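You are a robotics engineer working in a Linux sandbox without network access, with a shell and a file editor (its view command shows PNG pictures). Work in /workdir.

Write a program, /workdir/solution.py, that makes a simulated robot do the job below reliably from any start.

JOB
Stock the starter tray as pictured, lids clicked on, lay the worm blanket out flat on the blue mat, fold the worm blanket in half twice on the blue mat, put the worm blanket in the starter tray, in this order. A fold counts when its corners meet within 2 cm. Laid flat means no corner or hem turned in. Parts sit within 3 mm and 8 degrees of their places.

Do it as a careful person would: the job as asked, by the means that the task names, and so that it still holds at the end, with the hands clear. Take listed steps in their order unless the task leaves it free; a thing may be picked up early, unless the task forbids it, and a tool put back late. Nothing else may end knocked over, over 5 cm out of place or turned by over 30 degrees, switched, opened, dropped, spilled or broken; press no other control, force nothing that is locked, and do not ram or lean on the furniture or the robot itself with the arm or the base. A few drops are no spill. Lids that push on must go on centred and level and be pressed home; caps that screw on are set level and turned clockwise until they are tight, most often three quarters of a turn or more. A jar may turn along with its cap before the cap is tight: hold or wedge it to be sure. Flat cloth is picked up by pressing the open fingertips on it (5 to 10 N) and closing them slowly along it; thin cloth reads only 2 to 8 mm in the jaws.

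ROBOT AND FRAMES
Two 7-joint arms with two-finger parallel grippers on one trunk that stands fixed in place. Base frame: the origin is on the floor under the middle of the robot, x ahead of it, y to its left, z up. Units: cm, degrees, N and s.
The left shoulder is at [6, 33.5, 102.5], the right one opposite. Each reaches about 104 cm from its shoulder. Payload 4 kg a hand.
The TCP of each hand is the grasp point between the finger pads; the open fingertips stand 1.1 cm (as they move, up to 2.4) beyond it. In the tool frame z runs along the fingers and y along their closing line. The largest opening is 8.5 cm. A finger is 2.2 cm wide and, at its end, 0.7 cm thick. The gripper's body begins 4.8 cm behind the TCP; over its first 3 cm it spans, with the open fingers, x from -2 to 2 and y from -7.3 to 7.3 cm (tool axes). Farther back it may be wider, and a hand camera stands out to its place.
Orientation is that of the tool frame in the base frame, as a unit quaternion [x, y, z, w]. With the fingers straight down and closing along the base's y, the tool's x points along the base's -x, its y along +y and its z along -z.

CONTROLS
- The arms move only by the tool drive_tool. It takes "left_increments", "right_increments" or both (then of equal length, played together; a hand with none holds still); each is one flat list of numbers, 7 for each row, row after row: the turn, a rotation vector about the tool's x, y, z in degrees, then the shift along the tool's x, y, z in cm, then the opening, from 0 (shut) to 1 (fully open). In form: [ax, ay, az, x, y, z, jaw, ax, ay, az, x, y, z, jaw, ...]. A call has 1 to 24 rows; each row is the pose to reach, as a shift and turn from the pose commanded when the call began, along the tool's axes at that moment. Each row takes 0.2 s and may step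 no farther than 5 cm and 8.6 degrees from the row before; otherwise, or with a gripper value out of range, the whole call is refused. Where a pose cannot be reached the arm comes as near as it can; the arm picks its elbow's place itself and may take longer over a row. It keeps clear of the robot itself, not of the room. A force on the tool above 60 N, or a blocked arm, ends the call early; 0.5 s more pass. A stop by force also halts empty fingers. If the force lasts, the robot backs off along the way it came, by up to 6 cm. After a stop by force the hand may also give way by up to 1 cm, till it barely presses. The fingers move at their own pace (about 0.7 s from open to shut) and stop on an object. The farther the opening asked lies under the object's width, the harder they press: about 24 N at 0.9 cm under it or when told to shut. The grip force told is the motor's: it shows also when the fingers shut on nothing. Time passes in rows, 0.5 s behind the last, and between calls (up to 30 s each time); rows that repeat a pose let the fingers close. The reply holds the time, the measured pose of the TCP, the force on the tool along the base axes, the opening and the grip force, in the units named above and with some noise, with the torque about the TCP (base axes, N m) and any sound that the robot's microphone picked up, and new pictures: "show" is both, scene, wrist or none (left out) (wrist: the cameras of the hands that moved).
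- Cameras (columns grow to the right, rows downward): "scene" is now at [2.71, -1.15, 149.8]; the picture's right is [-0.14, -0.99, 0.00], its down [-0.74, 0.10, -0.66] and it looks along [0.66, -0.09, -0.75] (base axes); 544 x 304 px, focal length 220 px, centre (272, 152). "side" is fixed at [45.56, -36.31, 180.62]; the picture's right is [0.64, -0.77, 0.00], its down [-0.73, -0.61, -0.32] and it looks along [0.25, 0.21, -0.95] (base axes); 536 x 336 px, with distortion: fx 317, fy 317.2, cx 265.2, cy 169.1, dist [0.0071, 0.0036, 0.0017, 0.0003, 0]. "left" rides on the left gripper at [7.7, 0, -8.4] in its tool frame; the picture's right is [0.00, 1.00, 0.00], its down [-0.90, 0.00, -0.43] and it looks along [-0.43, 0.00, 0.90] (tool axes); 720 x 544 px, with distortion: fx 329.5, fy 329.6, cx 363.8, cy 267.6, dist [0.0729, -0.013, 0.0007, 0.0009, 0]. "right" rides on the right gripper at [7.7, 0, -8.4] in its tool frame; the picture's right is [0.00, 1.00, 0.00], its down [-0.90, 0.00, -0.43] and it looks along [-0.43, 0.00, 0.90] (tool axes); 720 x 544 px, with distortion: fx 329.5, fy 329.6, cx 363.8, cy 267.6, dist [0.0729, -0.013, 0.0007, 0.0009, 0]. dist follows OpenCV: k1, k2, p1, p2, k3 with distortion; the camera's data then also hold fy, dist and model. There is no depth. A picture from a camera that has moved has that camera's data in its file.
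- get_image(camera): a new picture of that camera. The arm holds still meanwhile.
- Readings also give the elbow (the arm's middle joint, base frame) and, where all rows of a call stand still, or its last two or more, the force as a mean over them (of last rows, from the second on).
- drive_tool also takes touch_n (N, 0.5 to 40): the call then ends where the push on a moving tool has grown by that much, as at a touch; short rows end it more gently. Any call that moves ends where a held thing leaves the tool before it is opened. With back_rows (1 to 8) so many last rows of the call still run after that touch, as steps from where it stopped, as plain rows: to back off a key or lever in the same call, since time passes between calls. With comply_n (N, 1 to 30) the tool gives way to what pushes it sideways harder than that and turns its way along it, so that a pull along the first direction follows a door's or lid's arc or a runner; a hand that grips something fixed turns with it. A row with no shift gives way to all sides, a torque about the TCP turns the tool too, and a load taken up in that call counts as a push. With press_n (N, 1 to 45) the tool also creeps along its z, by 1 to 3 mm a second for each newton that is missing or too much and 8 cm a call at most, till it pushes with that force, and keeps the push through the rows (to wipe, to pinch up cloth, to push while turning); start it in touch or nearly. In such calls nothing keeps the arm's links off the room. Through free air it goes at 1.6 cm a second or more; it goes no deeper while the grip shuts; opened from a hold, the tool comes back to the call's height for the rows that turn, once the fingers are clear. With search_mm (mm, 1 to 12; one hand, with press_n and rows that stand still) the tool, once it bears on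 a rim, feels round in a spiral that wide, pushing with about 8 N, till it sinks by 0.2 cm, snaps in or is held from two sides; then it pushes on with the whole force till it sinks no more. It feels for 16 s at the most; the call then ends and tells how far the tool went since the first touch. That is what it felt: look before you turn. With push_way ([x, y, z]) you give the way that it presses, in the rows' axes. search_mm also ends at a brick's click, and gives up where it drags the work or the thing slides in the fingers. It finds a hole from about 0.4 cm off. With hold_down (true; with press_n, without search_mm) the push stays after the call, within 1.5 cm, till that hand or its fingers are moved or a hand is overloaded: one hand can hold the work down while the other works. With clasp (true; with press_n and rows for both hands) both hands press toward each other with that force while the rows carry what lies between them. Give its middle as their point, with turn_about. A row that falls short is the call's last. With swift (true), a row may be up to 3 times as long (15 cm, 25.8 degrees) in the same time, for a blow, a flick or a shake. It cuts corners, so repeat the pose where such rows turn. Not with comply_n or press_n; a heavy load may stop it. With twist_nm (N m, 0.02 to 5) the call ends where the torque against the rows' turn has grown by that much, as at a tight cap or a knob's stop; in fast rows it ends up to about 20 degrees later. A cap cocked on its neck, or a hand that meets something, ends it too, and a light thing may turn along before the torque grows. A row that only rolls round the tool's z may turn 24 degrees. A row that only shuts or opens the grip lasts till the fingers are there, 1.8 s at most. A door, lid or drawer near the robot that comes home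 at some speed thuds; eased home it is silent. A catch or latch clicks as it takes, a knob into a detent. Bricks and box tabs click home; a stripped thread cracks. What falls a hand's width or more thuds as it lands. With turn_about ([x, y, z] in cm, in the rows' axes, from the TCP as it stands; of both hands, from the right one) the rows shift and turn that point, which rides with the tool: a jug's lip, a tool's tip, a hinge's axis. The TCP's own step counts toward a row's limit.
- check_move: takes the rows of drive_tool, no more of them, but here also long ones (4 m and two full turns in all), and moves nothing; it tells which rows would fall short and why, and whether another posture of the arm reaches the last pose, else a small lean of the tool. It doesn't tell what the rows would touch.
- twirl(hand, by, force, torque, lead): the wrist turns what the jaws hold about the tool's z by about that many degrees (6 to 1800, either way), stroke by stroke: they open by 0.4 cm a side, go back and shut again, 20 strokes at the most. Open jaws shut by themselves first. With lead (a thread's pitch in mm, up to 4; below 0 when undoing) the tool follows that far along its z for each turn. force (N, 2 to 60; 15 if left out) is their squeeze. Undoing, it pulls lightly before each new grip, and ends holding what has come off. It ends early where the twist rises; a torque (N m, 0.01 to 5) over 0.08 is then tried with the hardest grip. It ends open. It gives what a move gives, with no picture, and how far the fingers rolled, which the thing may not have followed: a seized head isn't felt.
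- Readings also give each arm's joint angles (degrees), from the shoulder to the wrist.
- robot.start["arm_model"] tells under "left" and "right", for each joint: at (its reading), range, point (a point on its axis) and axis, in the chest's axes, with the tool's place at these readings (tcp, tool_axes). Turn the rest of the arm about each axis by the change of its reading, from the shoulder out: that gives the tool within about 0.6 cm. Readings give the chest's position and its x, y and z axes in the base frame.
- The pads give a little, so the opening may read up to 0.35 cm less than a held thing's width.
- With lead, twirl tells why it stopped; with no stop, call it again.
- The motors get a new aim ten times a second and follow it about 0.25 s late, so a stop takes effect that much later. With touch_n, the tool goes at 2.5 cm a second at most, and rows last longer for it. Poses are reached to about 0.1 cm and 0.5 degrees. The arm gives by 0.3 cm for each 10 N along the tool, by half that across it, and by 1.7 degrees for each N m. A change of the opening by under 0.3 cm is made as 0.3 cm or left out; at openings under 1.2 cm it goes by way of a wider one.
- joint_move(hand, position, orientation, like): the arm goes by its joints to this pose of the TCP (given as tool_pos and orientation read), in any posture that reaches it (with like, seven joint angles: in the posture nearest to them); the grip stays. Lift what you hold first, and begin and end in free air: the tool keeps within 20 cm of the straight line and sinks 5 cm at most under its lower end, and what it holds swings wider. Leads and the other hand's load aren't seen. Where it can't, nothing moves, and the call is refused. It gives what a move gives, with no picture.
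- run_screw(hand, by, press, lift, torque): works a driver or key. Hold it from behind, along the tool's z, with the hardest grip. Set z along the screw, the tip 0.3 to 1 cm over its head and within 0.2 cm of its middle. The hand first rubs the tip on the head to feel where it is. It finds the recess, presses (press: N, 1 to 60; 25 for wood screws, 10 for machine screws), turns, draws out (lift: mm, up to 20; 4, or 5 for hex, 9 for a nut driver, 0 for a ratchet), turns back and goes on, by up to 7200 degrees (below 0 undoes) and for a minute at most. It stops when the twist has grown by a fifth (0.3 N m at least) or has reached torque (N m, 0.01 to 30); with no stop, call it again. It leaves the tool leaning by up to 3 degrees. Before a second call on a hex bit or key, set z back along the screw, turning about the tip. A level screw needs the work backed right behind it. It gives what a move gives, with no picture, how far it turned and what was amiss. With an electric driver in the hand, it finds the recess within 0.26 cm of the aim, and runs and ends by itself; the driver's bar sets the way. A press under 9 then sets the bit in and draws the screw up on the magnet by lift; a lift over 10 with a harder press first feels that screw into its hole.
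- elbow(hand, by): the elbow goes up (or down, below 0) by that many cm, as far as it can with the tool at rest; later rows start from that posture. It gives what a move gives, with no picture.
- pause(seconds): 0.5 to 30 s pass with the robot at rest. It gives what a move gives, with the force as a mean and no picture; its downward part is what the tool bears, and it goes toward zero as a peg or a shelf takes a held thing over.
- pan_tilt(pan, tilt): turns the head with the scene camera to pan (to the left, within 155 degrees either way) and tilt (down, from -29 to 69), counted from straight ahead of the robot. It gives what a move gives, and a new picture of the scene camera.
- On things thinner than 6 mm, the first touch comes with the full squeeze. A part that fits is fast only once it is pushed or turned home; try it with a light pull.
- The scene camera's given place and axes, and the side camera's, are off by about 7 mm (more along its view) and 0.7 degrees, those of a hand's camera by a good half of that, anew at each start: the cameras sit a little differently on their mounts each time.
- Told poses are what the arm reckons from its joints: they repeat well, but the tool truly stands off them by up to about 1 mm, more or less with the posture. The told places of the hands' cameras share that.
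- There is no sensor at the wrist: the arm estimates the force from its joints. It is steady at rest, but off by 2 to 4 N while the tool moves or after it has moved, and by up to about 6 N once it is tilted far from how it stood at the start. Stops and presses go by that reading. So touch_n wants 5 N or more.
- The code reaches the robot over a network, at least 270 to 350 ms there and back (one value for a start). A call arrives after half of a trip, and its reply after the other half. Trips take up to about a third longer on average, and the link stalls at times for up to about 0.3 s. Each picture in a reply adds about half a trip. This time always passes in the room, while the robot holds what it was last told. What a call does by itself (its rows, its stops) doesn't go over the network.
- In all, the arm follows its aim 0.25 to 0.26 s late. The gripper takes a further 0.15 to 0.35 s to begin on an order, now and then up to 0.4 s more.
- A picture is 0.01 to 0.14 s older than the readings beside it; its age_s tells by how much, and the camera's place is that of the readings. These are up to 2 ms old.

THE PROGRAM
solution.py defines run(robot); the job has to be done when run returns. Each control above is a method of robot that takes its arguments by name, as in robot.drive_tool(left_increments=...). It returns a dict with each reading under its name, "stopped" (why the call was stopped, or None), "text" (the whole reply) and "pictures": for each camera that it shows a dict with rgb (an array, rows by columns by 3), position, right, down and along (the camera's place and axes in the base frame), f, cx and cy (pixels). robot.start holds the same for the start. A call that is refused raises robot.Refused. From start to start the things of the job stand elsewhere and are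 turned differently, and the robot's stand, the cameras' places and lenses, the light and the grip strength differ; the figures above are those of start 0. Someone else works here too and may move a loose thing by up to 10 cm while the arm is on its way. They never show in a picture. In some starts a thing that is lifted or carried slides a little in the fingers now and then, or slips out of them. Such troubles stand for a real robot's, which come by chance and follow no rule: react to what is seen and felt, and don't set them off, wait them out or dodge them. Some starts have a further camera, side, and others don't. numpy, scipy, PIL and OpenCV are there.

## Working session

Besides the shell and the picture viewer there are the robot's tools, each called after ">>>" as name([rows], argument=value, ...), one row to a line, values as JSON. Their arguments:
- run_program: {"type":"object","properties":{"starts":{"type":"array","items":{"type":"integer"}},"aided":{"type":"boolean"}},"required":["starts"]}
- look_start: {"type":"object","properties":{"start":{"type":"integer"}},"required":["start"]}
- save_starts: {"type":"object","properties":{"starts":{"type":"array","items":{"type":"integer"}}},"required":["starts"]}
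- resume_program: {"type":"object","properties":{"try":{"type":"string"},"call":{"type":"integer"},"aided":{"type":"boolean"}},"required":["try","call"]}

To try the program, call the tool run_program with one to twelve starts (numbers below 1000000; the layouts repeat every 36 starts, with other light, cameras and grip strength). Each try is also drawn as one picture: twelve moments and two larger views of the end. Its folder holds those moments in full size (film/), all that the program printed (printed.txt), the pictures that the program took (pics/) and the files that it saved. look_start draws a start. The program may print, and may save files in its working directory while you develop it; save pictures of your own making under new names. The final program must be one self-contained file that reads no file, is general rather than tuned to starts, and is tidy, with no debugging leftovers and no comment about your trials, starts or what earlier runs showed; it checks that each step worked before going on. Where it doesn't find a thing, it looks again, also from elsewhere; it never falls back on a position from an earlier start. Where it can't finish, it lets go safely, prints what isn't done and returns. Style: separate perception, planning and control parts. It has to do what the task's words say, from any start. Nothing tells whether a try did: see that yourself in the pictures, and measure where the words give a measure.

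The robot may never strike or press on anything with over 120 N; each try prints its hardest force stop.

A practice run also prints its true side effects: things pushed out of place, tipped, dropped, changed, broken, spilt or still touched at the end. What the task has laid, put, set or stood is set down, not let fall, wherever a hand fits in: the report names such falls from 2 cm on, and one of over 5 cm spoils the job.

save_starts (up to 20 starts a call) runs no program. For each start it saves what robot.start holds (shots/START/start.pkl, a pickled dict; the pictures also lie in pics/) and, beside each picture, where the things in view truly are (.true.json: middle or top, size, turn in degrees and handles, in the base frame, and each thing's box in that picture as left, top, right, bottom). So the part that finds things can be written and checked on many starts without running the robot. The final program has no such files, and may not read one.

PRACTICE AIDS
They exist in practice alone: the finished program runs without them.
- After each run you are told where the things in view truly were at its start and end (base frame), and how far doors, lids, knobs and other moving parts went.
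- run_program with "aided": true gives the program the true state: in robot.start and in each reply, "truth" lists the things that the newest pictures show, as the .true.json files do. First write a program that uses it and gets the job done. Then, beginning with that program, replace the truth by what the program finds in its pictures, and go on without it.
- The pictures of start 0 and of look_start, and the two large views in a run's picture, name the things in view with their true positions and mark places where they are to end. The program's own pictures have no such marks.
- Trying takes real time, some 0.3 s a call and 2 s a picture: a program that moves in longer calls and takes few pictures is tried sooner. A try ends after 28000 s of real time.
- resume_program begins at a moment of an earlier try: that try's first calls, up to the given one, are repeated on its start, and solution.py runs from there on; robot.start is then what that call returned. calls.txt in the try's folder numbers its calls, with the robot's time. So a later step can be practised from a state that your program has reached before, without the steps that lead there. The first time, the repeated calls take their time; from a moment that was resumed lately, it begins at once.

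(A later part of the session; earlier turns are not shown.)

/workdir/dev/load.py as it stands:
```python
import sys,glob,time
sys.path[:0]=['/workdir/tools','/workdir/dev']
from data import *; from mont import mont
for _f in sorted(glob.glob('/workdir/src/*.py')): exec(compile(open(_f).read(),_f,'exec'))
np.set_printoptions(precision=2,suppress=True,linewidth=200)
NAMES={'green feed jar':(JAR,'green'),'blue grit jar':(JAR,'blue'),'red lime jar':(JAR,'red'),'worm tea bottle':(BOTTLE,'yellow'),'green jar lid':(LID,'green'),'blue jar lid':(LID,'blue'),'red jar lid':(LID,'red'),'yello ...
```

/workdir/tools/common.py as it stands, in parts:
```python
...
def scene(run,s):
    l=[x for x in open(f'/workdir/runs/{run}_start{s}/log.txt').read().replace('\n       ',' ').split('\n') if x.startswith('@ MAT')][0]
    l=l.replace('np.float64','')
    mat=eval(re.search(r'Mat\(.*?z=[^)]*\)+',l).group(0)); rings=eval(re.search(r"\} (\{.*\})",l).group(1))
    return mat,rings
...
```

>>> run_program(starts=[0,1,2,3,4,5,6,7,8,9,10,11], aided=true)

```text
start 0: the program ran to its end; ended at 224 s after 95 calls; force stops 0; side effects: none; picture: runs/034_start0/film.png
truly, at the start (base frame, cm): green feed jar middle [62.9, -15.8, 76.7], turned -85.0 degrees; blue grit jar middle [63.0, -23.9, 76.7], turned -110.0 degrees; red lime jar middle [62.4, -34.8, 76.7], turned -53.0 degrees; worm tea bottle middle [55.7, -34.5, 78.2], turned 18.0 degrees; green jar lid middle [56.0, -26.8, 74.7], turned -94.0 degrees; blue jar lid middle [58.3, -41.3, 74.7], turned -87.0 degrees; red jar lid middle [56.0, -19.4, 74.7], turned -64.0 degrees; yellow bottle cap middle [57.1, -13.7, 74.8], turned -80.0 degrees; worm blanket middle [67.0, 6.8, 76.3], its own corners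 [[65.1, 10.3, 74.3], [60.9, -3.6, 75.1], [66.4, 13.2, 79.0], [67.2, 19.8, 74.3]], 23% lying open; blue mat top [71.5, 9.5, 74.2], turned -90.0 degrees; starter tray top [78.0, -26.3, 74.4], turned -90.0 degrees; red bug viewer middle [57.5, 36.0, 76.0], turned -90.0 degrees; yellow bug viewer middle [57.5, 44.5, 76.0], turned -90.0 degrees; green t-shirt middle [76.2, 41.9, 76.6], its own corners (two of the hem, then the upper outer ends) [[78.0, 41.1, 74.1], [74.6, 47.0, 74.1], [72.4, 50.6, 74.5], [82.8, 34.6, 74.1]], the middle of its top edge [76.2, 53.4, 74.1], 23% lying open; starter tray middle [78.0, -29.5, 75.5], turned -90.0 degrees
truly, at the end (base frame, cm): green feed jar middle [85.7, -42.8, 77.1], turned 50.0 degrees; blue grit jar middle [63.0, -23.9, 76.7], turned -110.0 degrees; red lime jar middle [62.4, -34.8, 76.7], turned -53.0 degrees; worm tea bottle middle [55.7, -34.5, 78.2], turned 18.0 degrees; green jar lid middle [56.0, -26.8, 74.7], turned -94.0 degrees; blue jar lid middle [58.3, -41.3, 74.7], turned -87.0 degrees; red jar lid middle [56.0, -19.4, 74.7], turned -64.0 degrees; yellow bottle cap middle [57.1, -13.7, 74.8], turned -80.0 degrees; worm blanket middle [67.0, 6.8, 76.3], its own corners [[65.1, 10.3, 74.3], [60.9, -3.6, 75.1], [66.4, 13.2, 79.0], [67.2, 19.8, 74.3]], 23% lying open; blue mat top [71.5, 9.5, 74.2], turned -90.0 degrees; starter tray top [78.0, -26.3, 74.4], turned -90.0 degrees; starter tray middle [78.0, -29.5, 75.5], turned -90.0 degrees; starter kit leaflet middle [103.4, -29.5, 87.3], turned -90.0 degrees; red bug viewer middle [57.5, 36.0, 76.0], turned -90.0 degrees; yellow bug viewer middle [57.5, 44.5, 76.0], turned -90.0 degrees; green t-shirt middle [76.2, 41.9, 76.6], its own corners (two of the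 hem, then the upper outer ends) [[78.0, 41.1, 74.1], [74.6, 47.0, 74.1], [72.4, 50.6, 74.5], [82.8, 34.6, 74.1]], the middle of its top edge [76.2, 53.4, 74.1], 23% lying open

start 1: the program ran to its end; ended at 65 s after 27 calls; force stops 0; side effects: none; picture: runs/034_start1/film.png
truly, at the start (base frame, cm): green feed jar middle [56.2, -21.9, 76.7], turned 167.0 degrees; blue grit jar middle [62.6, -31.5, 76.7], turned -56.0 degrees; red lime jar middle [53.0, -36.0, 76.7], turned 114.0 degrees; worm tea bottle middle [59.9, -38.9, 78.2], turned -172.0 degrees; green jar lid middle [54.7, -29.5, 74.7], turned -78.0 degrees; blue jar lid middle [54.6, -45.9, 74.7], turned 143.0 degrees; red jar lid middle [62.3, -16.9, 74.7], turned -1.0 degrees; yellow bottle cap middle [54.4, -16.1, 74.8], turned 33.0 degrees; worm blanket middle [73.8, 14.2, 76.2], its own corners [[71.5, 17.3, 74.3], [68.8, 3.6, 76.8], [74.2, 19.9, 77.4], [75.2, 27.4, 74.3]], 25% lying open; blue mat top [71.5, 9.5, 74.2], turned -90.0 degrees; starter tray top [78.0, -26.3, 74.4], turned -90.0 degrees; starter tray middle [78.0, -29.5, 75.5], turned -90.0 degrees; red bug viewer middle [57.5, 36.0, 76.0], turned -90.0 degrees
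truly, at the end (base frame, cm): green feed jar middle [56.2, -21.9, 76.7], turned 167.0 degrees; blue grit jar middle [59.3, -31.2, 75.8], turned -126.0 degrees; red lime jar middle [53.0, -36.0, 76.7], turned 114.0 degrees; worm tea bottle middle [59.9, -38.9, 78.2], turned -172.0 degrees; green jar lid middle [54.7, -29.5, 74.7], turned -78.0 degrees; blue jar lid middle [54.6, -45.9, 74.7], turned 143.0 degrees; red jar lid middle [62.3, -16.9, 74.7], turned -1.0 degrees; yellow bottle cap middle [54.4, -16.1, 74.8], turned 33.0 degrees; worm blanket middle [73.8, 14.2, 76.2], its own corners [[71.5, 17.3, 74.3], [68.8, 3.6, 76.8], [74.2, 19.9, 77.4], [75.2, 27.4, 74.3]], 25% lying open; blue mat top [71.5, 9.5, 74.2], turned -90.0 degrees; starter tray top [78.0, -26.3, 74.4], turned -90.0 degrees; starter tray middle [78.0, -29.5, 75.5], turned -90.0 degrees; starter kit leaflet middle [101.0, -26.4, 87.3], turned -93.0 degrees; red bug viewer middle [57.5, 36.0, 76.0], turned -90.0 degrees; yellow bug viewer middle [57.5, 44.5, 76.0], turned -90.0 degrees; green t-shirt middle [76.2, 41.9, 76.6], its own corners (two of the hem, then the upper outer ends) [[78.0, 41.1, 74.1], [74.6, 47.0, 74.1], [72.4, 50.6, 74.5], [82.8, 34.6, 74.1]], the middle of its top edge [76.2, 53.4, 74.1], 23% lying open

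start 2: the program ran to its end; ended at 300 s after 130 calls; force stops 0; side effects: none; picture: runs/034_start2/film.png
truly, at the start (base frame, cm): green feed jar middle [62.5, -16.5, 76.7], turned -84.0 degrees; blue grit jar middle [61.1, -29.1, 76.7], turned -111.0 degrees; red lime jar middle [61.3, -35.8, 76.7], turned -116.0 degrees; worm tea bottle middle [60.8, -43.6, 78.2], turned -37.0 degrees; green jar lid middle [54.6, -27.0, 74.7], turned 87.0 degrees; blue jar lid middle [53.8, -37.4, 74.7], turned 82.0 degrees; red jar lid middle [55.7, -20.3, 74.7], turned -159.0 degrees; yellow bottle cap middle [51.6, -10.4, 74.8], turned -30.0 degrees; worm blanket middle [70.2, 10.4, 76.2], its own corners [[70.4, 14.2, 74.3], [62.2, 1.4, 75.8], [74.7, 15.4, 77.3], [77.6, 21.6, 74.3]], 23% lying open; blue mat top [71.5, 9.5, 74.2], turned -90.0 degrees; starter tray top [78.0, -26.3, 74.4], turned -90.0 degrees; red bug viewer middle [57.5, 36.0, 76.0], turned -90.0 degrees; starter tray middle [78.0, -29.5, 75.5], turned -90.0 degrees; yellow bug viewer middle [57.5, 44.5, 76.0], turned -90.0 degrees; green t-shirt middle [76.2, 41.9, 76.6], its own corners (two of the hem, then the upper outer ends) [[78.0, 41.1, 74.1], [74.6, 47.0, 74.1], [72.4, 50.6, 74.5], [82.8, 34.6, 74.1]], the middle of its top edge [76.2, 53.4, 74.1], 23% lying open
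truly, at the end (base frame, cm): green feed jar middle [62.5, -16.5, 76.7], turned -84.0 degrees; blue grit jar middle [61.1, -29.1, 76.7], turned -111.0 degrees; red lime jar middle [75.5, -42.8, 77.1], turned -6.0 degrees; worm tea bottle middle [60.8, -43.6, 78.2], turned -37.0 degrees; green jar lid middle [54.6, -27.0, 74.7], turned 87.0 degrees; blue jar lid middle [53.8, -37.4, 74.7], turned 82.0 degrees; red jar lid middle [55.7, -20.3, 74.7], turned -159.0 degrees; yellow bottle cap middle [51.6, -10.4, 74.8], turned -30.0 degrees; worm blanket middle [70.2, 10.4, 76.2], its own corners [[70.4, 14.2, 74.3], [62.2, 1.4, 75.8], [74.7, 15.4, 77.3], [77.6, 21.6, 74.3]], 23% lying open; blue mat top [71.5, 9.5, 74.2], turned -90.0 degrees; starter tray top [78.0, -26.3, 74.4], turned -90.0 degrees; starter tray middle [78.0, -29.5, 75.5], turned -90.0 degrees; red bug viewer middle [57.5, 36.0, 76.0], turned -90.0 degrees; starter kit leaflet middle [101.1, -28.3, 87.3], turned -89.0 degrees; yellow bug viewer middle [57.5, 44.5, 76.0], turned -90.0 degrees; green t-shirt middle [76.2, 41.9, 76.6], its own corners (two of the hem, then the upper outer ends) [[78.0, 41.1, 74.1], [74.6, 47.0, 74.1], [72.4, 50.6, 74.5], [82.8, 34.6, 74.1]], the middle of its top edge [76.2, 53.4, 74.1], 23% lying open

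start 3: the program ran to its end; ended at 219 s after 96 calls; force stops 0; side effects: none; picture: runs/034_start3/film.png
truly, at the start (base frame, cm): green feed jar middle [63.0, -21.7, 76.7], turned -83.0 degrees; blue grit jar middle [62.4, -29.8, 76.7], turned -148.0 degrees; red lime jar middle [61.0, -38.6, 76.7], turned -44.0 degrees; worm tea bottle middle [59.6, -46.3, 78.2], turned -117.0 degrees; green jar lid middle [55.5, -30.8, 74.7], turned -100.0 degrees; blue jar lid middle [54.8, -37.8, 74.7], turned -176.0 degrees; red jar lid middle [55.0, -17.9, 74.7], turned -80.0 degrees; yellow bottle cap middle [52.2, -12.2, 74.8], turned 44.0 degrees; worm blanket middle [70.3, 7.3, 76.4], its own corners [[70.7, 11.7, 74.4], [61.2, -0.3, 74.5], [76.3, 12.4, 77.2], [79.4, 17.7, 74.3]], 23% lying open; blue mat top [71.5, 9.5, 74.2], turned -90.0 degrees; starter tray top [78.0, -26.3, 74.4], turned -90.0 degrees; red bug viewer middle [57.5, 36.0, 76.0], turned -90.0 degrees
truly, at the end (base frame, cm): green feed jar middle [63.0, -21.7, 76.7], turned -83.0 degrees; blue grit jar middle [62.4, -29.8, 76.7], turned -148.0 degrees; red lime jar middle [61.0, -38.6, 76.7], turned -44.0 degrees; worm tea bottle middle [70.4, -42.9, 78.6], turned -1.0 degrees; green jar lid middle [55.5, -30.8, 74.7], turned -100.0 degrees; blue jar lid middle [54.8, -37.8, 74.7], turned -176.0 degrees; red jar lid middle [55.0, -17.9, 74.7], turned -80.0 degrees; yellow bottle cap middle [52.2, -12.2, 74.8], turned 44.0 degrees; worm blanket middle [70.3, 7.3, 76.4], its own corners [[70.7, 11.7, 74.4], [61.2, -0.3, 74.5], [76.3, 12.4, 77.2], [79.4, 17.7, 74.3]], 23% lying open; blue mat top [71.5, 9.5, 74.2], turned -90.0 degrees; starter tray top [78.0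, -26.3, 74.4], turned -90.0 degrees; starter tray middle [78.0, -29.5, 75.5], turned -90.0 degrees; red bug viewer middle [57.5, 36.0, 76.0], turned -90.0 degrees; yellow bug viewer middle [57.5, 44.5, 76.0], turned -90.0 degrees; starter kit leaflet middle [101.3, -28.0, 87.3], turned -92.0 degrees; green t-shirt middle [76.2, 41.9, 76.6], its own corners (two of the hem, then the upper outer ends) [[78.0, 41.1, 74.1], [74.6, 47.0, 74.1], [72.4, 50.6, 74.5], [82.8, 34.6, 74.1]], the middle of its top edge [76.2, 53.4, 74.1], 23% lying open

start 4: the program ran to its end; ended at 230 s after 100 calls; force stops 0; side effects: none; picture: runs/034_start4/film.png
truly, at the start (base frame, cm): green feed jar middle [57.4, -19.1, 76.7], turned 126.0 degrees; blue grit jar middle [62.6, -27.2, 76.7], turned -95.0 degrees; red lime jar middle [63.6, -33.0, 76.7], turned -85.0 degrees; worm tea bottle middle [60.3, -38.9, 78.2], turned -88.0 degrees; green jar lid middle [55.0, -26.6, 74.7], turned -89.0 degrees; blue jar lid middle [53.9, -37.4, 74.7], turned -128.0 degrees; red jar lid middle [61.7, -1.0, 74.9], turned -102.0 degrees; yellow bottle cap middle [56.3, -43.7, 74.8], turned 88.0 degrees; worm blanket middle [72.6, 7.7, 76.2], its own corners [[70.7, 10.3, 74.4], [70.2, -5.5, 74.9], [70.4, 14.7, 78.8], [73.8, 18.9, 75.0]], 22% lying open; blue mat top [71.5, 9.5, 74.2], turned -90.0 degrees; starter tray top [78.0, -26.3, 74.4], turned -90.0 degrees; starter tray middle [78.0, -29.5, 75.5], turned -90.0 degrees; red bug viewer middle [57.5, 36.0, 76.0], turned -90.0 degrees
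truly, at the end (base frame, cm): green feed jar middle [57.4, -19.1, 76.7], turned 126.0 degrees; blue grit jar middle [62.6, -27.2, 76.7], turned -95.0 degrees; red lime jar middle [63.8, -32.9, 76.7], turned -86.0 degrees; worm tea bottle middle [70.4, -42.7, 78.6], turned 54.0 degrees; green jar lid middle [55.4, -23.8, 74.7], turned -86.0 degrees; blue jar lid middle [53.5, -38.4, 74.7], turned -128.0 degrees; red jar lid middle [61.7, -1.0, 74.9], turned -102.0 degrees; yellow bottle cap middle [56.3, -43.7, 74.8], turned 88.0 degrees; worm blanket middle [72.6, 7.7, 76.2], its own corners [[70.7, 10.3, 74.4], [70.2, -5.5, 74.9], [70.4, 14.7, 78.8], [73.8, 18.9, 75.0]], 22% lying open; blue mat top [71.5, 9.5, 74.2], turned -90.0 degrees; starter tray top [78.0, -26.3, 74.4], turned -90.0 degrees; starter tray middle [78.0, -29.5, 75.5], turned -90.0 degrees; red bug viewer middle [57.5, 36.0, 76.0], turned -90.0 degrees; yellow bug viewer middle [57.5, 44.5, 76.0], turned -90.0 degrees; starter kit leaflet middle [103.4, -29.5, 87.3], turned -90.0 degrees; green t-shirt middle [76.2, 41.9, 76.6], its own corners (two of the hem, then the upper outer ends) [[78.0, 41.1, 74.1], [74.6, 47.0, 74.1], [72.4, 50.6, 74.5], [82.8, 34.6, 74.1]], the middle of its top edge [76.2, 53.4, 74.1], 23% lying open

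start 5: the program ran to its end; ended at 276 s after 103 calls; force stops 0; side effects: none; picture: runs/034_start5/film.png
truly, at the start (base frame, cm): green feed jar middle [63.0, -18.2, 76.7], turned -120.0 degrees; blue grit jar middle [63.9, -26.7, 76.7], turned -91.0 degrees; red lime jar middle [59.2, -34.1, 76.7], turned -101.0 degrees; worm tea bottle middle [62.4, -42.0, 78.2], turned 149.0 degrees; green jar lid middle [54.8, -27.6, 74.7], turned 39.0 degrees; blue jar lid middle [54.6, -42.8, 74.7], turned -114.0 degrees; red jar lid middle [55.1, -20.7, 74.7], turned -87.0 degrees; yellow bottle cap middle [51.9, -8.2, 74.8], turned 26.0 degrees; worm blanket middle [75.8, 4.3, 76.2], its own corners [[76.3, 8.3, 74.3], [65.9, -3.1, 74.5], [74.9, 6.1, 79.2], [85.8, 14.8, 74.3]], 23% lying open; blue mat top [71.5, 9.5, 74.2], turned -90.0 degrees; starter tray top [78.0, -26.3, 74.4], turned -90.0 degrees; starter tray middle [78.0, -29.5, 75.5], turned -90.0 degrees; red bug viewer middle [57.5, 36.0, 76.0], turned -90.0 degrees; yellow bug viewer middle [57.5, 44.5, 76.0], turned -90.0 degrees
truly, at the end (base frame, cm): green feed jar middle [57.2, -17.1, 75.8], turned -107.0 degrees; blue grit jar middle [63.9, -26.7, 76.7], turned -91.0 degrees; red lime jar middle [59.2, -34.1, 76.7], turned -101.0 degrees; worm tea bottle middle [62.4, -42.0, 78.2], turned 149.0 degrees; green jar lid middle [54.8, -27.6, 74.7], turned 39.0 degrees; blue jar lid middle [54.6, -42.8, 74.7], turned -114.0 degrees; red jar lid middle [55.1, -20.7, 74.7], turned -87.0 degrees; yellow bottle cap middle [51.9, -8.2, 74.8], turned 26.0 degrees; worm blanket middle [75.8, 4.3, 76.2], its own corners [[76.3, 8.3, 74.3], [65.9, -3.1, 74.5], [74.9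, 6.1, 79.2], [85.8, 14.8, 74.3]], 23% lying open; blue mat top [71.5, 9.5, 74.2], turned -90.0 degrees; starter tray top [78.0, -26.3, 74.4], turned -90.0 degrees; red bug viewer middle [57.5, 36.0, 76.0], turned -90.0 degrees; yellow bug viewer middle [57.5, 44.5, 76.0], turned -90.0 degrees; green t-shirt middle [76.2, 41.9, 76.6], its own corners (two of the hem, then the upper outer ends) [[78.0, 41.1, 74.1], [74.6, 47.0, 74.1], [72.4, 50.6, 74.5], [82.8, 34.6, 74.1]], the middle of its top edge [76.2, 53.4, 74.1], 23% lying open; starter tray middle [78.0, -29.5, 75.5], turned -90.0 degrees
CRASH <run_path>.Trouble: the green jar has fallen where the fingers cannot take it

start 6: the program ran to its end; ended at 221 s after 96 calls; force stops 0; side effects: none; picture: runs/034_start6/film.png
truly, at the start (base frame, cm): green feed jar middle [62.9, -19.2, 76.7], turned -175.0 degrees; blue grit jar middle [62.0, -26.2, 76.7], turned -94.0 degrees; red lime jar middle [62.8, -37.0, 76.7], turned -96.0 degrees; worm tea bottle middle [55.0, -36.7, 78.2], turned -155.0 degrees; green jar lid middle [55.6, -28.7, 74.7], turned -174.0 degrees; blue jar lid middle [61.3, -43.8, 74.7], turned 157.0 degrees; red jar lid middle [55.0, -19.0, 74.7], turned -75.0 degrees; yellow bottle cap middle [54.1, -13.1, 74.8], turned -90.0 degrees; worm blanket middle [67.9, 9.2, 76.1], its own corners [[66.6, 12.9, 74.3], [64.6, -2.0, 74.3], [63.5, 12.7, 78.4], [71.4, 23.0, 74.3]], 23% lying open; blue mat top [71.5, 9.5, 74.2], turned -90.0 degrees; starter tray top [78.0, -26.3, 74.4], turned -90.0 degrees; red bug viewer middle [57.5, 36.0, 76.0], turned -90.0 degrees
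truly, at the end (base frame, cm): green feed jar middle [62.9, -19.2, 76.7], turned -175.0 degrees; blue grit jar middle [80.7, -42.7, 77.1], turned -104.0 degrees; red lime jar middle [62.8, -37.0, 76.7], turned -96.0 degrees; worm tea bottle middle [55.0, -36.7, 78.2], turned -155.0 degrees; green jar lid middle [55.6, -28.7, 74.7], turned -174.0 degrees; blue jar lid middle [61.3, -43.8, 74.7], turned 157.0 degrees; red jar lid middle [55.0, -19.0, 74.7], turned -75.0 degrees; yellow bottle cap middle [54.1, -13.1, 74.8], turned -90.0 degrees; worm blanket middle [67.9, 9.2, 76.1], its own corners [[66.6, 12.9, 74.3], [64.6, -2.0, 74.3], [63.5, 12.7, 78.4], [71.4, 23.0, 74.3]], 23% lying open; blue mat top [71.5, 9.5, 74.2], turned -90.0 degrees; starter tray top [78.0, -26.3, 74.4], turned -90.0 degrees; starter tray middle [78.0, -29.5, 75.5], turned -90.0 degrees; starter kit leaflet middle [101.1, -23.1, 87.3], turned -91.0 degrees; red bug viewer middle [57.5, 36.0, 76.0], turned -90.0 degrees; yellow bug viewer middle [57.5, 44.5, 76.0], turned -90.0 degrees; green t-shirt middle [76.2, 41.9, 76.6], its own corners (two of the hem, then the upper outer ends) [[78.0, 41.1, 74.1], [74.6, 47.0, 74.1], [72.4, 50.6, 74.5], [82.8, 34.6, 74.1]], the middle of its top edge [76.2, 53.4, 74.1], 23% lying open

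start 7: the program ran to its end; ended at 305 s after 133 calls; force stops 0; side effects: none; picture: runs/034_start7/film.png
truly, at the start (base frame, cm): green feed jar middle [51.9, 3.8, 76.8], turned 10.0 degrees; blue grit jar middle [62.5, -28.3, 76.7], turned -92.0 degrees; red lime jar middle [52.9, -41.4, 76.7], turned -14.0 degrees; worm tea bottle middle [59.5, -43.9, 78.2], turned 139.0 degrees; green jar lid middle [56.1, -25.9, 74.7], turned -76.0 degrees; blue jar lid middle [61.3, -35.7, 74.7], turned -133.0 degrees; red jar lid middle [62.5, -18.5, 74.7], turned 130.0 degrees; yellow bottle cap middle [55.9, -16.7, 74.8], turned -150.0 degrees; worm blanket middle [75.5, 2.9, 76.1], its own corners [[73.3, 6.1, 74.3], [74.0, -9.1, 74.4], [74.8, 11.3, 76.9], [75.3, 16.7, 74.3]], 24% lying open; blue mat top [71.5, 9.5, 74.2], turned -90.0 degrees; starter tray top [78.0, -26.3, 74.4], turned -90.0 degrees; red bug viewer middle [57.5, 36.0, 76.0], turned -90.0 degrees; starter tray middle [78.0, -29.5, 75.5], turned -90.0 degrees; yellow bug viewer middle [57.5, 44.5, 76.0], turned -90.0 degrees; green t-shirt middle [76.2, 41.9, 76.6], its own corners (two of the hem, then the upper outer ends) [[78.0, 41.1, 74.1], [74.6, 47.0, 74.1], [72.4, 50.6, 74.5], [82.8, 34.6, 74.1]], the middle of its top edge [76.2, 53.4, 74.1], 23% lying open
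truly, at the end (base frame, cm): green feed jar middle [85.8, -42.7, 77.1], turned -31.0 degrees; blue grit jar middle [62.5, -28.3, 76.7], turned -92.0 degrees; red lime jar middle [52.9, -41.4, 76.7], turned -14.0 degrees; worm tea bottle middle [59.5, -43.9, 78.2], turned 139.0 degrees; green jar lid middle [85.8, -42.7, 79.7], turned -132.0 degrees; blue jar lid middle [61.3, -35.7, 74.7], turned -133.0 degrees; red jar lid middle [62.5, -18.5, 74.7], turned 130.0 degrees; yellow bottle cap middle [55.9, -16.7, 74.8], turned -150.0 degrees; worm blanket middle [75.5, 2.9, 76.1], its own corners [[73.3, 6.1, 74.3], [74.0, -9.1, 74.4], [74.8, 11.3, 76.9], [75.3, 16.7, 74.3]], 24% lying open; blue mat top [71.5, 9.5, 74.2], turned -90.0 degrees; starter tray top [78.0, -26.3, 74.4], turned -90.0 degrees; starter tray middle [78.0, -29.5, 75.5], turned -90.0 degrees; starter kit leaflet middle [102.9, -31.6, 87.3], turned -90.0 degrees; red bug viewer middle [57.5, 36.0, 76.0], turned -90.0 degrees; yellow bug viewer middle [57.5, 44.5, 76.0], turned -90.0 degrees; green t-shirt middle [76.2, 41.9, 76.6], its own corners (two of the hem, then the upper outer ends) [[78.0, 41.1, 74.1], [74.6, 47.0, 74.1], [72.4, 50.6, 74.5], [82.8, 34.6, 74.1]], the middle of its top edge [76.2, 53.4, 74.1], 23% lying open

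start 8: the program ran to its end; ended at 246 s after 127 calls; force stops 0; side effects: none; picture: runs/034_start8/film.png
truly, at the start (base frame, cm): green feed jar middle [62.5, -38.2, 76.7], turned -13.0 degrees; blue grit jar middle [61.5, -21.0, 76.7], turned 179.0 degrees; red lime jar middle [62.2, -27.9, 76.7], turned -83.0 degrees; worm tea bottle middle [56.2, -42.9, 78.2], turned 32.0 degrees; green jar lid middle [55.9, -27.6, 74.7], turned -90.0 degrees; blue jar lid middle [54.6, -35.2, 74.7], turned -82.0 degrees; red jar lid middle [55.5, -19.4, 74.7], turned 8.0 degrees; yellow bottle cap middle [61.8, -15.5, 74.8], turned -74.0 degrees; worm blanket middle [69.1, 6.5, 76.6], its own corners [[67.1, 10.7, 75.2], [64.0, -2.0, 76.5], [71.3, 10.5, 77.5], [68.9, 20.2, 74.5]], 20% lying open; blue mat top [71.5, 9.5, 74.2], turned -90.0 degrees; starter tray top [78.0, -26.3, 74.4], turned -90.0 degrees; starter tray middle [78.0, -29.5, 75.5], turned -90.0 degrees; red bug viewer middle [57.5, 36.0, 76.0], turned -90.0 degrees
truly, at the end (base frame, cm): green feed jar middle [62.5, -38.2, 76.7], turned -13.0 degrees; blue grit jar middle [80.6, -42.8, 77.1], turned 174.0 degrees; red lime jar middle [62.2, -27.9, 76.7], turned -83.0 degrees; worm tea bottle middle [56.2, -42.9, 78.2], turned 32.0 degrees; green jar lid middle [55.8, -27.5, 74.7], turned -90.0 degrees; blue jar lid middle [57.6, -29.9, 75.5], turned -97.0 degrees; red jar lid middle [55.5, -19.4, 74.7], turned 8.0 degrees; yellow bottle cap middle [61.8, -15.5, 74.8], turned -74.0 degrees; worm blanket middle [69.1, 6.5, 76.6], its own corners [[67.1, 10.7, 75.2], [64.0, -2.0, 76.5], [71.3, 10.5, 77.5], [68.9, 20.2, 74.5]], 20% lying open; blue mat top [71.5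, 9.5, 74.2], turned -90.0 degrees; starter tray top [78.0, -26.3, 74.4], turned -90.0 degrees; starter tray middle [78.0, -29.5, 75.5], turned -90.0 degrees; red bug viewer middle [57.5, 36.0, 76.0], turned -90.0 degrees; yellow bug viewer middle [57.5, 44.5, 76.0], turned -90.0 degrees; green t-shirt middle [76.2, 41.9, 76.6], its own corners (two of the hem, then the upper outer ends) [[78.0, 41.1, 74.1], [74.6, 47.0, 74.1], [72.4, 50.6, 74.5], [82.8, 34.6, 74.1]], the middle of its top edge [76.2, 53.4, 74.1], 23% lying open; starter kit leaflet middle [102.2, -30.2, 87.3], turned -92.0 degrees
CRASH <run_path>.Trouble: the blue lid is no longer where it was seen

start 9: the program ran to its end; ended at 44 s after 16 calls; force stops 0; side effects: none; picture: runs/034_start9/film.png
truly, at the start (base frame, cm): green feed jar middle [61.7, -16.5, 76.7], turned -93.0 degrees; blue grit jar middle [61.6, -31.9, 76.7], turned 113.0 degrees; red lime jar middle [60.4, -38.4, 76.7], turned 156.0 degrees; worm tea bottle middle [56.0, -45.2, 78.2], turned 107.0 degrees; green jar lid middle [63.3, -22.9, 74.7], turned -20.0 degrees; blue jar lid middle [53.7, -35.3, 74.7], turned -52.0 degrees; red jar lid middle [55.9, -22.7, 74.7], turned 101.0 degrees; yellow bottle cap middle [56.3, -16.4, 74.8], turned -113.0 degrees; worm blanket middle [69.5, 8.7, 76.3], its own corners [[68.1, 12.4, 74.3], [64.3, -2.2, 74.3], [66.4, 12.8, 80.0], [72.6, 20.5, 74.3]], 23% lying open; blue mat top [71.5, 9.5, 74.2], turned -90.0 degrees; starter tray top [78.0, -26.3, 74.4], turned -90.0 degrees; red bug viewer middle [57.5, 36.0, 76.0], turned -90.0 degrees
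truly, at the end (base frame, cm): green feed jar middle [61.7, -16.5, 76.7], turned -93.0 degrees; blue grit jar middle [61.6, -31.9, 76.7], turned 113.0 degrees; red lime jar middle [62.9, -44.3, 76.7], turned 153.0 degrees; worm tea bottle middle [56.0, -45.2, 78.2], turned 107.0 degrees; green jar lid middle [63.3, -22.9, 74.7], turned -20.0 degrees; blue jar lid middle [53.7, -35.3, 74.7], turned -52.0 degrees; red jar lid middle [55.9, -22.7, 74.7], turned 101.0 degrees; yellow bottle cap middle [56.3, -16.4, 74.8], turned -113.0 degrees; worm blanket middle [69.5, 8.7, 76.3], its own corners [[68.1, 12.4, 74.3], [64.3, -2.2, 74.3], [66.4, 12.8, 80.0], [72.6, 20.5, 74.3]], 23% lying open; blue mat top [71.5, 9.5, 74.2], turned -90.0 degrees; starter tray top [78.0, -26.3, 74.4], turned -90.0 degrees; starter tray middle [78.0, -29.5, 75.5], turned -90.0 degrees; red bug viewer middle [57.5, 36.0, 76.0], turned -90.0 degrees; yellow bug viewer middle [57.5, 44.5, 76.0], turned -90.0 degrees; green t-shirt middle [76.2, 41.9, 76.6], its own corners (two of the hem, then the upper outer ends) [[78.0, 41.1, 74.1], [74.6, 47.0, 74.1], [72.4, 50.6, 74.5], [82.8, 34.6, 74.1]], the middle of its top edge [76.2, 53.4, 74.1], 23% lying open; starter kit leaflet middle [101.0, -28.7, 87.3], turned -89.0 degrees
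CRASH <run_path>.Trouble: the red jar is no longer where it was seen

start 10: the program ran to its end; ended at 572 s after 235 calls; force stops 0; side effects: none; picture: runs/034_start10/film.png
truly, at the start (base frame, cm): green feed jar middle [54.8, -32.1, 76.7], turned 165.0 degrees; blue grit jar middle [60.6, -23.6, 76.7], turned -96.0 degrees; red lime jar middle [62.1, -29.6, 76.7], turned -74.0 degrees; worm tea bottle middle [60.4, -17.6, 78.2], turned -18.0 degrees; green jar lid middle [53.5, -13.5, 74.8], turned -144.0 degrees; blue jar lid middle [61.4, -38.3, 74.7], turned 103.0 degrees; red jar lid middle [53.9, -43.7, 74.7], turned 113.0 degrees; yellow bottle cap middle [53.8, -19.3, 74.8], turned -166.0 degrees; worm blanket middle [74.6, 12.2, 76.3], its own corners [[72.9, 15.4, 74.4], [64.8, 5.0, 76.1], [81.7, 16.3, 75.0], [79.3, 23.1, 74.4]], 25% lying open; blue mat top [71.5, 9.5, 74.2], turned -90.0 degrees; starter tray top [78.0, -26.3, 74.4], turned -90.0 degrees; red bug viewer middle [57.5, 36.0, 76.0], turned -90.0 degrees; yellow bug viewer middle [57.5, 44.5, 76.0], turned -90.0 degrees
truly, at the end (base frame, cm): green feed jar middle [54.8, -32.3, 76.7], turned 165.0 degrees; blue grit jar middle [60.6, -23.6, 76.7], turned -96.0 degrees; red lime jar middle [62.1, -29.6, 76.7], turned -74.0 degrees; worm tea bottle middle [70.4, -42.8, 78.6], turned -64.0 degrees; green jar lid middle [53.5, -13.5, 74.8], turned -144.0 degrees; blue jar lid middle [61.4, -38.3, 74.7], turned 103.0 degrees; red jar lid middle [53.9, -43.7, 74.7], turned 113.0 degrees; yellow bottle cap middle [54.9, -25.8, 74.8], turned 167.0 degrees; worm blanket middle [74.6, 12.2, 76.3], its own corners [[72.9, 15.4, 74.4], [64.8, 5.0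, 76.1], [81.7, 16.3, 75.0], [79.3, 23.1, 74.4]], 25% lying open; blue mat top [71.5, 9.5, 74.2], turned -90.0 degrees; starter tray top [78.0, -26.3, 74.4], turned -90.0 degrees; starter tray middle [78.0, -29.5, 75.5], turned -90.0 degrees; red bug viewer middle [57.5, 36.0, 76.0], turned -90.0 degrees; yellow bug viewer middle [57.5, 44.5, 76.0], turned -90.0 degrees; green t-shirt middle [76.2, 41.9, 76.6], its own corners (two of the hem, then the upper outer ends) [[78.0, 41.1, 74.1], [74.6, 47.0, 74.1], [72.4, 50.6, 74.5], [82.8, 34.6, 74.1]], the middle of its top edge [76.2, 53.4, 74.1], 23% lying open
CRASH <run_path>.Trouble: the fingers met something on their way down

start 11: the program ran to its end; ended at 183 s after 78 calls; force stops 0; side effects: none; picture: runs/034_start11/film.png
truly, at the start (base frame, cm): green feed jar middle [63.0, -16.1, 76.7], turned 33.0 degrees; blue grit jar middle [63.0, -23.6, 76.7], turned -90.0 degrees; red lime jar middle [62.3, -46.4, 76.7], turned 171.0 degrees; worm tea bottle middle [61.3, -31.1, 78.2], turned -154.0 degrees; green jar lid middle [55.0, -34.1, 74.7], turned -104.0 degrees; blue jar lid middle [55.7, -41.2, 74.7], turned 137.0 degrees; red jar lid middle [54.4, -19.5, 74.7], turned -83.0 degrees; yellow bottle cap middle [57.1, -13.3, 74.8], turned -88.0 degrees; worm blanket middle [78.8, 13.9, 76.3], its own corners [[77.4, 17.8, 74.4], [71.9, 3.8, 74.3], [85.1, 19.5, 75.8], [82.3, 25.9, 74.7]], 24% lying open; blue mat top [71.5, 9.5, 74.2], turned -90.0 degrees; starter tray top [78.0, -26.3, 74.4], turned -90.0 degrees; red bug viewer middle [57.5, 36.0, 76.0], turned -90.0 degrees; yellow bug viewer middle [57.5, 44.5, 76.0], turned -90.0 degrees; green t-shirt middle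 [76.2, 41.9, 76.6], its own corners (two of the hem, then the upper outer ends) [[78.0, 41.1, 74.1], [74.6, 47.0, 74.1], [72.4, 50.6, 74.5], [82.8, 34.6, 74.1]], the middle of its top edge [76.2, 53.4, 74.1], 23% lying open; starter tray middle [78.0, -29.5, 75.5], turned -90.0 degrees
truly, at the end (base frame, cm): green feed jar middle [85.7, -42.7, 77.1], turned 12.0 degrees; blue grit jar middle [63.0, -23.6, 76.7], turned -90.0 degrees; red lime jar middle [62.3, -46.4, 76.7], turned 171.0 degrees; worm tea bottle middle [62.1, -30.5, 78.2], turned -154.0 degrees; green jar lid middle [85.7, -42.7, 79.7], turned -65.0 degrees; blue jar lid middle [55.7, -41.2, 74.7], turned 137.0 degrees; red jar lid middle [54.4, -19.5, 74.7], turned -83.0 degrees; yellow bottle cap middle [57.1, -13.3, 74.8], turned -88.0 degrees; worm blanket middle [78.8, 13.9, 76.3], its own corners [[77.4, 17.8, 74.4], [71.9, 3.8, 74.3], [85.1, 19.5, 75.8], [82.3, 25.9, 74.7]], 24% lying open; blue mat top [71.5, 9.5, 74.2], turned -90.0 degrees; starter tray top [78.0, -26.3, 74.4], turned -90.0 degrees; starter tray middle [78.0, -29.5, 75.5], turned -90.0 degrees; starter kit leaflet middle [102.6, -29.7, 87.3], turned -88.0 degrees; red bug viewer middle [57.5, 36.0, 76.0], turned -90.0 degrees; yellow bug viewer middle [57.5, 44.5, 76.0], turned -90.0 degrees; green t-shirt middle [76.2, 41.9, 76.6], its own corners (two of the hem, then the upper outer ends) [[78.0, 41.1, 74.1], [74.6, 47.0, 74.1], [72.4, 50.6, 74.5], [82.8, 34.6, 74.1]], the middle of its top edge [76.2, 53.4, 74.1], 23% lying open
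```

```bash
cd /workdir; for s in 0 1 2 3 4 5 6 7 8 9 10 11; do echo "== $s"; grep -E '^(@|trouble|Trace|<run|[A-Za-z]*Error)' runs/034_start$s/log.txt | sed 's/array//g; s/np.float64//g' | cut -c1-200; done
```

```text
== 0
@ CASE 0 ('green', 0, 'bay')
@ injecting 3.57
@ DROPPED t58 call 23
@ LOOSE t82 (([ 78.48, -23.3 ,  76.07]), ([1. , 0.1, 0. ]), (0.61)) 12 {'centre': [78.5, -23.3, 76.2], 'tilt': 90, 'yaw': -81.0}
@ STUDY t119 (([ 78.43, -23.3 ,  76.07]), ([-0.99, -0.14,  0.  ]), (0.57)) {'centre': [78.5, -23.3, 76.2], 'tilt': 90, 'yaw': -81.0}
@ SHIFT t119 call 48 8 15 0 -> -63 15 [55.   -8.   75.72]
@ STUDY t150 (([55.31, -8.14, 75.72]), ([-0.5 ,  0.87, -0.  ]), (0.54)) {'centre': [55.2, -8.1, 76.0], 'tilt': 90, 'yaw': -152.0}
@ SHIFT t150 call 63 120 -20 0 -> -17 70 [57.   -6.   76.67]
@ STUDY t192 None {'centre': [56.8, -5.9, 76.9], 'tilt': 0, 'yaw': 80.0}
@ INSTALLED t223 {'centre': [85.7, -42.8, 77.1], 'tilt': 0, 'yaw': 50.0}
== 1
@ CASE 1 ('blue', 0, 'table')
@ injecting 3.56
@ DROPPED t60 call 23
@ INSTALLED t64 {'centre': [59.3, -31.2, 75.8], 'tilt': 90, 'yaw': -126.0}
== 2
@ CASE 2 ('red', 0, 'bay')
@ injecting 3.6
@ DROPPED t62 call 23
@ LOOSE t85 (([ 79.11, -23.27,  76.21]), ([-1. ,  0.1,  0. ]), (0.66)) 12 {'centre': [79.1, -23.3, 76.2], 'tilt': 90, 'yaw': -96.0}
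@ STUDY t122 (([ 79.13, -23.34,  76.21]), ([-1. ,  0.1, -0. ]), (0.56)) {'centre': [79.1, -23.3, 76.2], 'tilt': 90, 'yaw': -96.0}
@ SHIFT t122 call 48 -6 15 0 -> -93 15 [ 61.   -36.    75.86]
@ STUDY t153 (([ 61.29, -35.86,  75.86]), ([0.03, 1.  , 0.  ]), (0.52)) {'centre': [61.2, -36.0, 75.8], 'tilt': 90, 'yaw': 178.0}
@ SHIFT t153 call 63 88 -20 0 -> -22 70 [ 57.   -12.    76.81]
@ STUDY t192 None {'centre': [57.0, -12.4, 76.9], 'tilt': 7, 'yaw': 12.0}
trouble: stopped in row 3 (right hand): the held thing left the tool
@ LOOSE t236 (([ 57.85, -13.85,  77.16]), ([0., 0., 1.]), (0.78)) 12 {'centre': [57.5, -13.7, 76.7], 'tilt': 0, 'yaw': 5.0}
@ STUDY t272 None {'centre': [57.5, -13.7, 76.7], 'tilt': 0, 'yaw': 5.0}
@ INSTALLED t300 {'centre': [75.5, -42.8, 77.1], 'tilt': 0, 'yaw': -6.0}
== 3
@ CASE 3 ('yellow', 0, 'bay')
@ injecting 3.6
@ DROPPED t63 call 25
@ LOOSE t87 (([ 80.39, -20.51,  76.06]), ([ 0.96, -0.29,  0.  ]), (0.76)) 12 {'centre': [80.5, -20.5, 76.2], 'tilt': 90, 'yaw': 74.0}
@ STUDY t125 (([ 80.43, -20.53,  76.06]), ([ 0.97, -0.25,  0.  ]), (0.67)) {'centre': [80.5, -20.5, 76.2], 'tilt': 90, 'yaw': 74.0}
@ SHIFT t125 call 50 -14 15 0 -> -23 15 [ 63.   -10.    75.71]
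@ STUDY t156 (([ 62.96, -10.09,  75.71]), ([ 0.92, -0.38,  0.  ]), (0.56)) {'centre': [63.0, -10.0, 76.0], 'tilt': 90, 'yaw': 67.0}
@ SHIFT t156 call 65 -22 -20 0 -> -21 70 [ 59.   -10.    78.16]
@ STUDY t189 None {'centre': [58.8, -9.8, 78.4], 'tilt': 0, 'yaw': 24.0}
@ INSTALLED t219 {'centre': [70.4, -42.9, 78.6], 'tilt': 0, 'yaw': -1.0}
== 4
@ CASE 4 ('yellow', 0, 'table')
@ injecting 3.6
@ DROPPED t64 call 25
@ LOOSE t89 (([ 55.55, -27.85,  75.8 ]), ([-0.99,  0.14,  0.  ]), (0.62)) 12 {'centre': [55.5, -27.9, 75.8], 'tilt': 90, 'yaw': -98.0}
@ STUDY t127 (([ 55.45, -27.82,  75.8 ]), ([-0.99,  0.14,  0.  ]), (0.59)) {'centre': [55.5, -27.9, 75.8], 'tilt': 90, 'yaw': -98.0}
@ SHIFT t127 call 50 -8 0 0 -> -66 0 [ 55.  -12.   75.8]
@ STUDY t160 (([ 55.03, -11.95,  75.8 ]), ([-0.41,  0.91,  0.  ]), (0.53)) {'centre': [55.0, -12.0, 76.0], 'tilt': 87, 'yaw': -172.0}
@ SHIFT t160 call 66 115 -20 0 -> 38 70 [ 61.   -40.    78.25]
@ STUDY t199 None {'centre': [61.1, -40.0, 78.2], 'tilt': 0, 'yaw': 49.0}
@ INSTALLED t230 {'centre': [70.4, -42.7, 78.6], 'tilt': 0, 'yaw': 54.0}
== 5
@ CASE 5 ('green', 0, 'table')
@ injecting 3.55
@ DROPPED t65 call 25
@ LOOSE t93 (([ 57.24, -17.03,  75.78]), ([ 0.94, -0.34,  0.  ]), (0.65)) 12 {'centre': [57.2, -17.1, 75.8], 'tilt': 90, 'yaw': -107.0}
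@ STUDY t130 (([ 57.18, -17.11,  75.78]), ([-0.95,  0.3 , -0.  ]), (0.5)) {'centre': [57.2, -17.1, 75.8], 'tilt': 90, 'yaw': -107.0}
trouble: the green jar has fallen where the fingers cannot take it
@ LOOSE t164 (([ 57.24, -17.03,  75.78]), ([ 0.94, -0.34,  0.  ]), (0.64)) 12 {'centre': [57.2, -17.1, 75.8], 'tilt': 90, 'yaw': -107.0}
@ STUDY t201 (([ 56.97, -17.09,  75.78]), ([-0.96,  0.28,  0.  ]), (0.49)) {'centre': [57.2, -17.1, 75.8], 'tilt': 90, 'yaw': -107.0}
trouble: the green jar has fallen where the fingers cannot take it
@ LOOSE t234 (([ 57.2 , -17.15,  75.78]), ([ 0.95, -0.3 ,  0.  ]), (0.66)) 12 {'centre': [57.2, -17.1, 75.8], 'tilt': 90, 'yaw': -107.0}
@ STUDY t271 (([ 57.22, -17.15,  75.78]), ([-0.96,  0.29, -0.  ]), (0.52)) {'centre': [57.2, -17.1, 75.8], 'tilt': 90, 'yaw': -107.0}
trouble: the green jar has fallen where the fingers cannot take it
Traceback (most recent call last):
<run_path>.Trouble: the green jar has fallen where the fingers cannot take it
== 6
@ CASE 6 ('blue', 0, 'ring')
@ injecting 3.6
@ DROPPED t59 call 23
@ LOOSE t86 (([ 74.99, -43.05,  76.2 ]), ([-0.74,  0.68,  0.  ]), (0.68)) 12 {'centre': [74.9, -42.5, 77.5], 'tilt': 94, 'yaw': -130.0}
@ STUDY t123 (([ 75.2 , -42.68,  76.2 ]), ([ 0.74, -0.68,  0.  ]), (0.39)) {'centre': [74.9, -42.5, 77.5], 'tilt': 94, 'yaw': -130.0}
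@ SHIFT t123 call 48 -43 30 -24 -> 6 30 [ 63.   -28.    75.85]
@ STUDY t154 (([ 62.61, -27.92,  75.85]), ([ 0.99,  0.14, -0.  ]), (0.51)) {'centre': [62.5, -27.9, 75.8], 'tilt': 90, 'yaw': -83.0}
@ SHIFT t154 call 64 8 -20 0 -> 22 70 [ 63.  -10.   76.8]
@ STUDY t189 None {'centre': [63.5, -9.8, 76.9], 'tilt': 0, 'yaw': -79.0}
@ INSTALLED t220 {'centre': [80.7, -42.7, 77.1], 'tilt': 0, 'yaw': -104.0}
== 7
@ CASE 7 ('green', 1, 'bay')
@ injecting 3.84
@ DROPPED t104 call 42
@ LOOSE t128 (([ 74.8 , -32.89,  76.34]), ([-0.62,  0.79,  0.  ]), (0.79)) 12 {'centre': [74.8, -33.0, 76.4], 'tilt': 90, 'yaw': -145.0}
@ STUDY t166 (([ 74.78, -33.  ,  76.34]), ([ 0.58, -0.81,  0.  ]), (0.67)) {'centre': [74.8, -33.0, 76.4], 'tilt': 90, 'yaw': -145.0}
@ SHIFT t166 call 67 -54 -20 18 -> 54 70 [ 55.   -26.    74.74]
@ STUDY t202 (([ 54.96, -25.98,  74.74]), ([-0., -0., -1.]), (0.65)) {'centre': [55.0, -26.0, 74.7], 'tilt': 180, 'yaw': -51.0}
@ SHIFT t202 call 83 -30 -20 0 -> -36 70 [ 55.   -26.    75.99]
@ STUDY t240 (([ 55.15, -25.79,  75.99]), ([ 0.79, -0.61,  0.  ]), (0.58)) {'centre': [55.2, -25.7, 76.0], 'tilt': 90, 'yaw': -127.0}
@ SHIFT t240 call 99 -38 -20 0 -> 54 70 [ 55.   -26.    74.74]
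@ STUDY t273 (([ 54.93, -26.05,  74.74]), ([0., 0., 1.]), (0.77)) {'centre': [55.0, -26.1, 74.7], 'tilt': 0, 'yaw': -122.0}
@ INSTALLED t305 {'centre': [85.8, -42.7, 79.7], 'tilt': 0, 'yaw': -132.0}
== 8
@ CASE 8 ('blue', 1, 'table')
@ injecting 3.84
@ no pose
@ DROPPED t80 call 37
@ LOOSE t107 (([ 57.6 , -29.9 ,  74.69]), ([0., 0., 1.]), (0.87)) 4 {'centre': [57.6, -29.9, 75.5], 'tilt': 26, 'yaw': -97.0}
@ STUDY t129 (([ 57.62, -29.73,  74.69]), ([0., 0., 1.]), (0.53)) {'centre': [57.6, -29.9, 75.5], 'tilt': 26, 'yaw': -97.0}
trouble: the blue lid is no longer where it was seen
@ LOOSE t164 (([ 57.6 , -29.85,  74.69]), ([0., 0., 1.]), (0.87)) 4 {'centre': [57.6, -29.9, 75.5], 'tilt': 26, 'yaw': -97.0}
@ STUDY t184 (([ 57.76, -29.82,  74.69]), ([0., 0., 1.]), (0.58)) {'centre': [57.6, -29.9, 75.5], 'tilt': 26, 'yaw': -97.0}
trouble: the blue lid is no longer where it was seen
@ LOOSE t216 (([ 57.6 , -29.9 ,  74.69]), ([0., 0., 1.]), (0.87)) 5 {'centre': [57.6, -29.9, 75.5], 'tilt': 26, 'yaw': -97.0}
@ STUDY t236 (([ 57.8 , -29.85,  74.69]), ([0., 0., 1.]), (0.58)) {'centre': [57.6, -29.9, 75.5], 'tilt': 26, 'yaw': -97.0}
trouble: the blue lid is no longer where it was seen
Traceback (most recent call last):
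<run_path>.Trouble: the blue lid is no longer where it was seen
== 9
@ CASE 9 ('red', 1, 'bay')
Traceback (most recent call last):
<run_path>.Trouble: the red jar is no longer where it was seen
== 10
@ CASE 10 ('yellow', 1, 'bay')
@ injecting 2.44
@ DROPPED t93 call 40
@ LOOSE t116 (([ 73.75, -27.15,  74.84]), ([0., 0., 1.]), (0.8)) 12 {'centre': [73.4, -26.7, 75.6], 'tilt': 90, 'yaw': -145.0}
@ STUDY t152 (([ 73.37, -26.74,  75.64]), ([ 0.58, -0.81, -0.  ]), (0.72)) {'centre': [73.4, -26.7, 75.6], 'tilt': 90, 'yaw': -145.0}
@ SHIFT t152 call 65 -55 -20 12 -> -36 70 [ 55.   -26.    74.84]
@ STUDY t185 (([ 55.13, -26.13,  74.84]), ([-0., -0., -1.]), (0.5)) {'centre': [55.1, -26.1, 74.8], 'tilt': 180, 'yaw': -82.0}
@ SHIFT t185 call 81 -90 -20 0 -> -69 70 [ 61.   -12.    75.29]
@ STUDY t223 None {'centre': [61.5, -13.4, 74.8], 'tilt': 180, 'yaw': -57.0}
trouble: the yellow cap would not go home
@ LOOSE t376 (([ 61.85, -13.75,  75.19]), ([0., 0., 1.]), (0.85)) 12 {'centre': [61.6, -13.5, 74.8], 'tilt': 179, 'yaw': -57.0}
@ STUDY t413 (([ 61.62, -13.53,  74.84]), ([-0., -0., -1.]), (0.5)) {'centre': [61.6, -13.5, 74.8], 'tilt': 179, 'yaw': -57.0}
@ SHIFT t413 call 162 -30 -20 0 -> -65 70 [61.   -8.   75.29]
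@ STUDY t450 (([60.87, -8.19, 75.29]), ([ 0.42, -0.91,  0.  ]), (0.76)) {'centre': [60.9, -8.1, 75.4], 'tilt': 90, 'yaw': -155.0}
@ SHIFT t450 call 178 -65 -20 0 -> -36 70 [ 55.   -26.    74.84]
@ STUDY t484 (([ 54.67, -25.71,  74.84]), ([0., 0., 1.]), (0.75)) {'centre': [54.7, -25.7, 74.8], 'tilt': 0, 'yaw': 167.0}
trouble: the cap is not in the fingers
@ LOOSE t525 (([ 54.85, -25.85,  74.84]), ([0., 0., 1.]), (0.85)) 12 {'centre': [54.9, -25.8, 74.8], 'tilt': 0, 'yaw': 167.0}
@ STUDY t558 (([ 54.9 , -25.82,  74.84]), ([0., 0., 1.]), (0.75)) {'centre': [54.9, -25.8, 74.8], 'tilt': 0, 'yaw': 167.0}
trouble: the fingers met something on their way down
Traceback (most recent call last):
<run_path>.Trouble: the fingers met something on their way down
== 11
@ CASE 11 ('green', 1, 'ring')
@ injecting 3.84
@ no pose
@ DROPPED t83 call 35
@ LOOSE t112 (([ 60.65, -37.25,  74.68]), ([0., 0., 1.]), (0.86)) 12 {'centre': [60.7, -37.3, 74.7], 'tilt': 0, 'yaw': -70.0}
@ STUDY t149 (([ 60.7 , -37.27,  74.68]), ([0., 0., 1.]), (0.74)) {'centre': [60.7, -37.3, 74.7], 'tilt': 0, 'yaw': -70.0}
@ INSTALLED t182 {'centre': [85.7, -42.7, 79.7], 'tilt': 0, 'yaw': -65.0}
```

```bash
cd /workdir && tail -8 runs/034_start1/log.txt | cut -c1-200; grep -E 'CHECK' runs/034_start5/log.txt | head -5; python tools/show.py 034 1,0,10 'seen_in_place|study' '0:40' 6 0.42
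```

```text
22 t55/97 inject:2339<main<run  r[ 61.13 -32.69  93.02] F[-2 -2  1] w5.05 g0   
23 t60/104 unwind:1392<inject<main  r[ 51.94 -21.97 104.04] F[-3 -1  0] w5.05 g0   
@ DROPPED t60 call 23
24 t62/107 follow_tray:1524<install<main  r[ 66.09 -28.06 103.94] F[-2  0  3] w8.51 g0   
25 PIC follow_tray:1524<install<main right
26 t64/112 seen_in_place:1724<install<main  r[ 76.86 -33.81  87.12] F[-4 -1  2] w8.51 g0   
27 PIC seen_in_place:1724<install<main right
@ INSTALLED t64 {'centre': [59.3, -31.2, 75.8], 'tilt': 90, 'yaw': -126.0}
21 CHECK can_move:1423<inject<main every row is in reach
```

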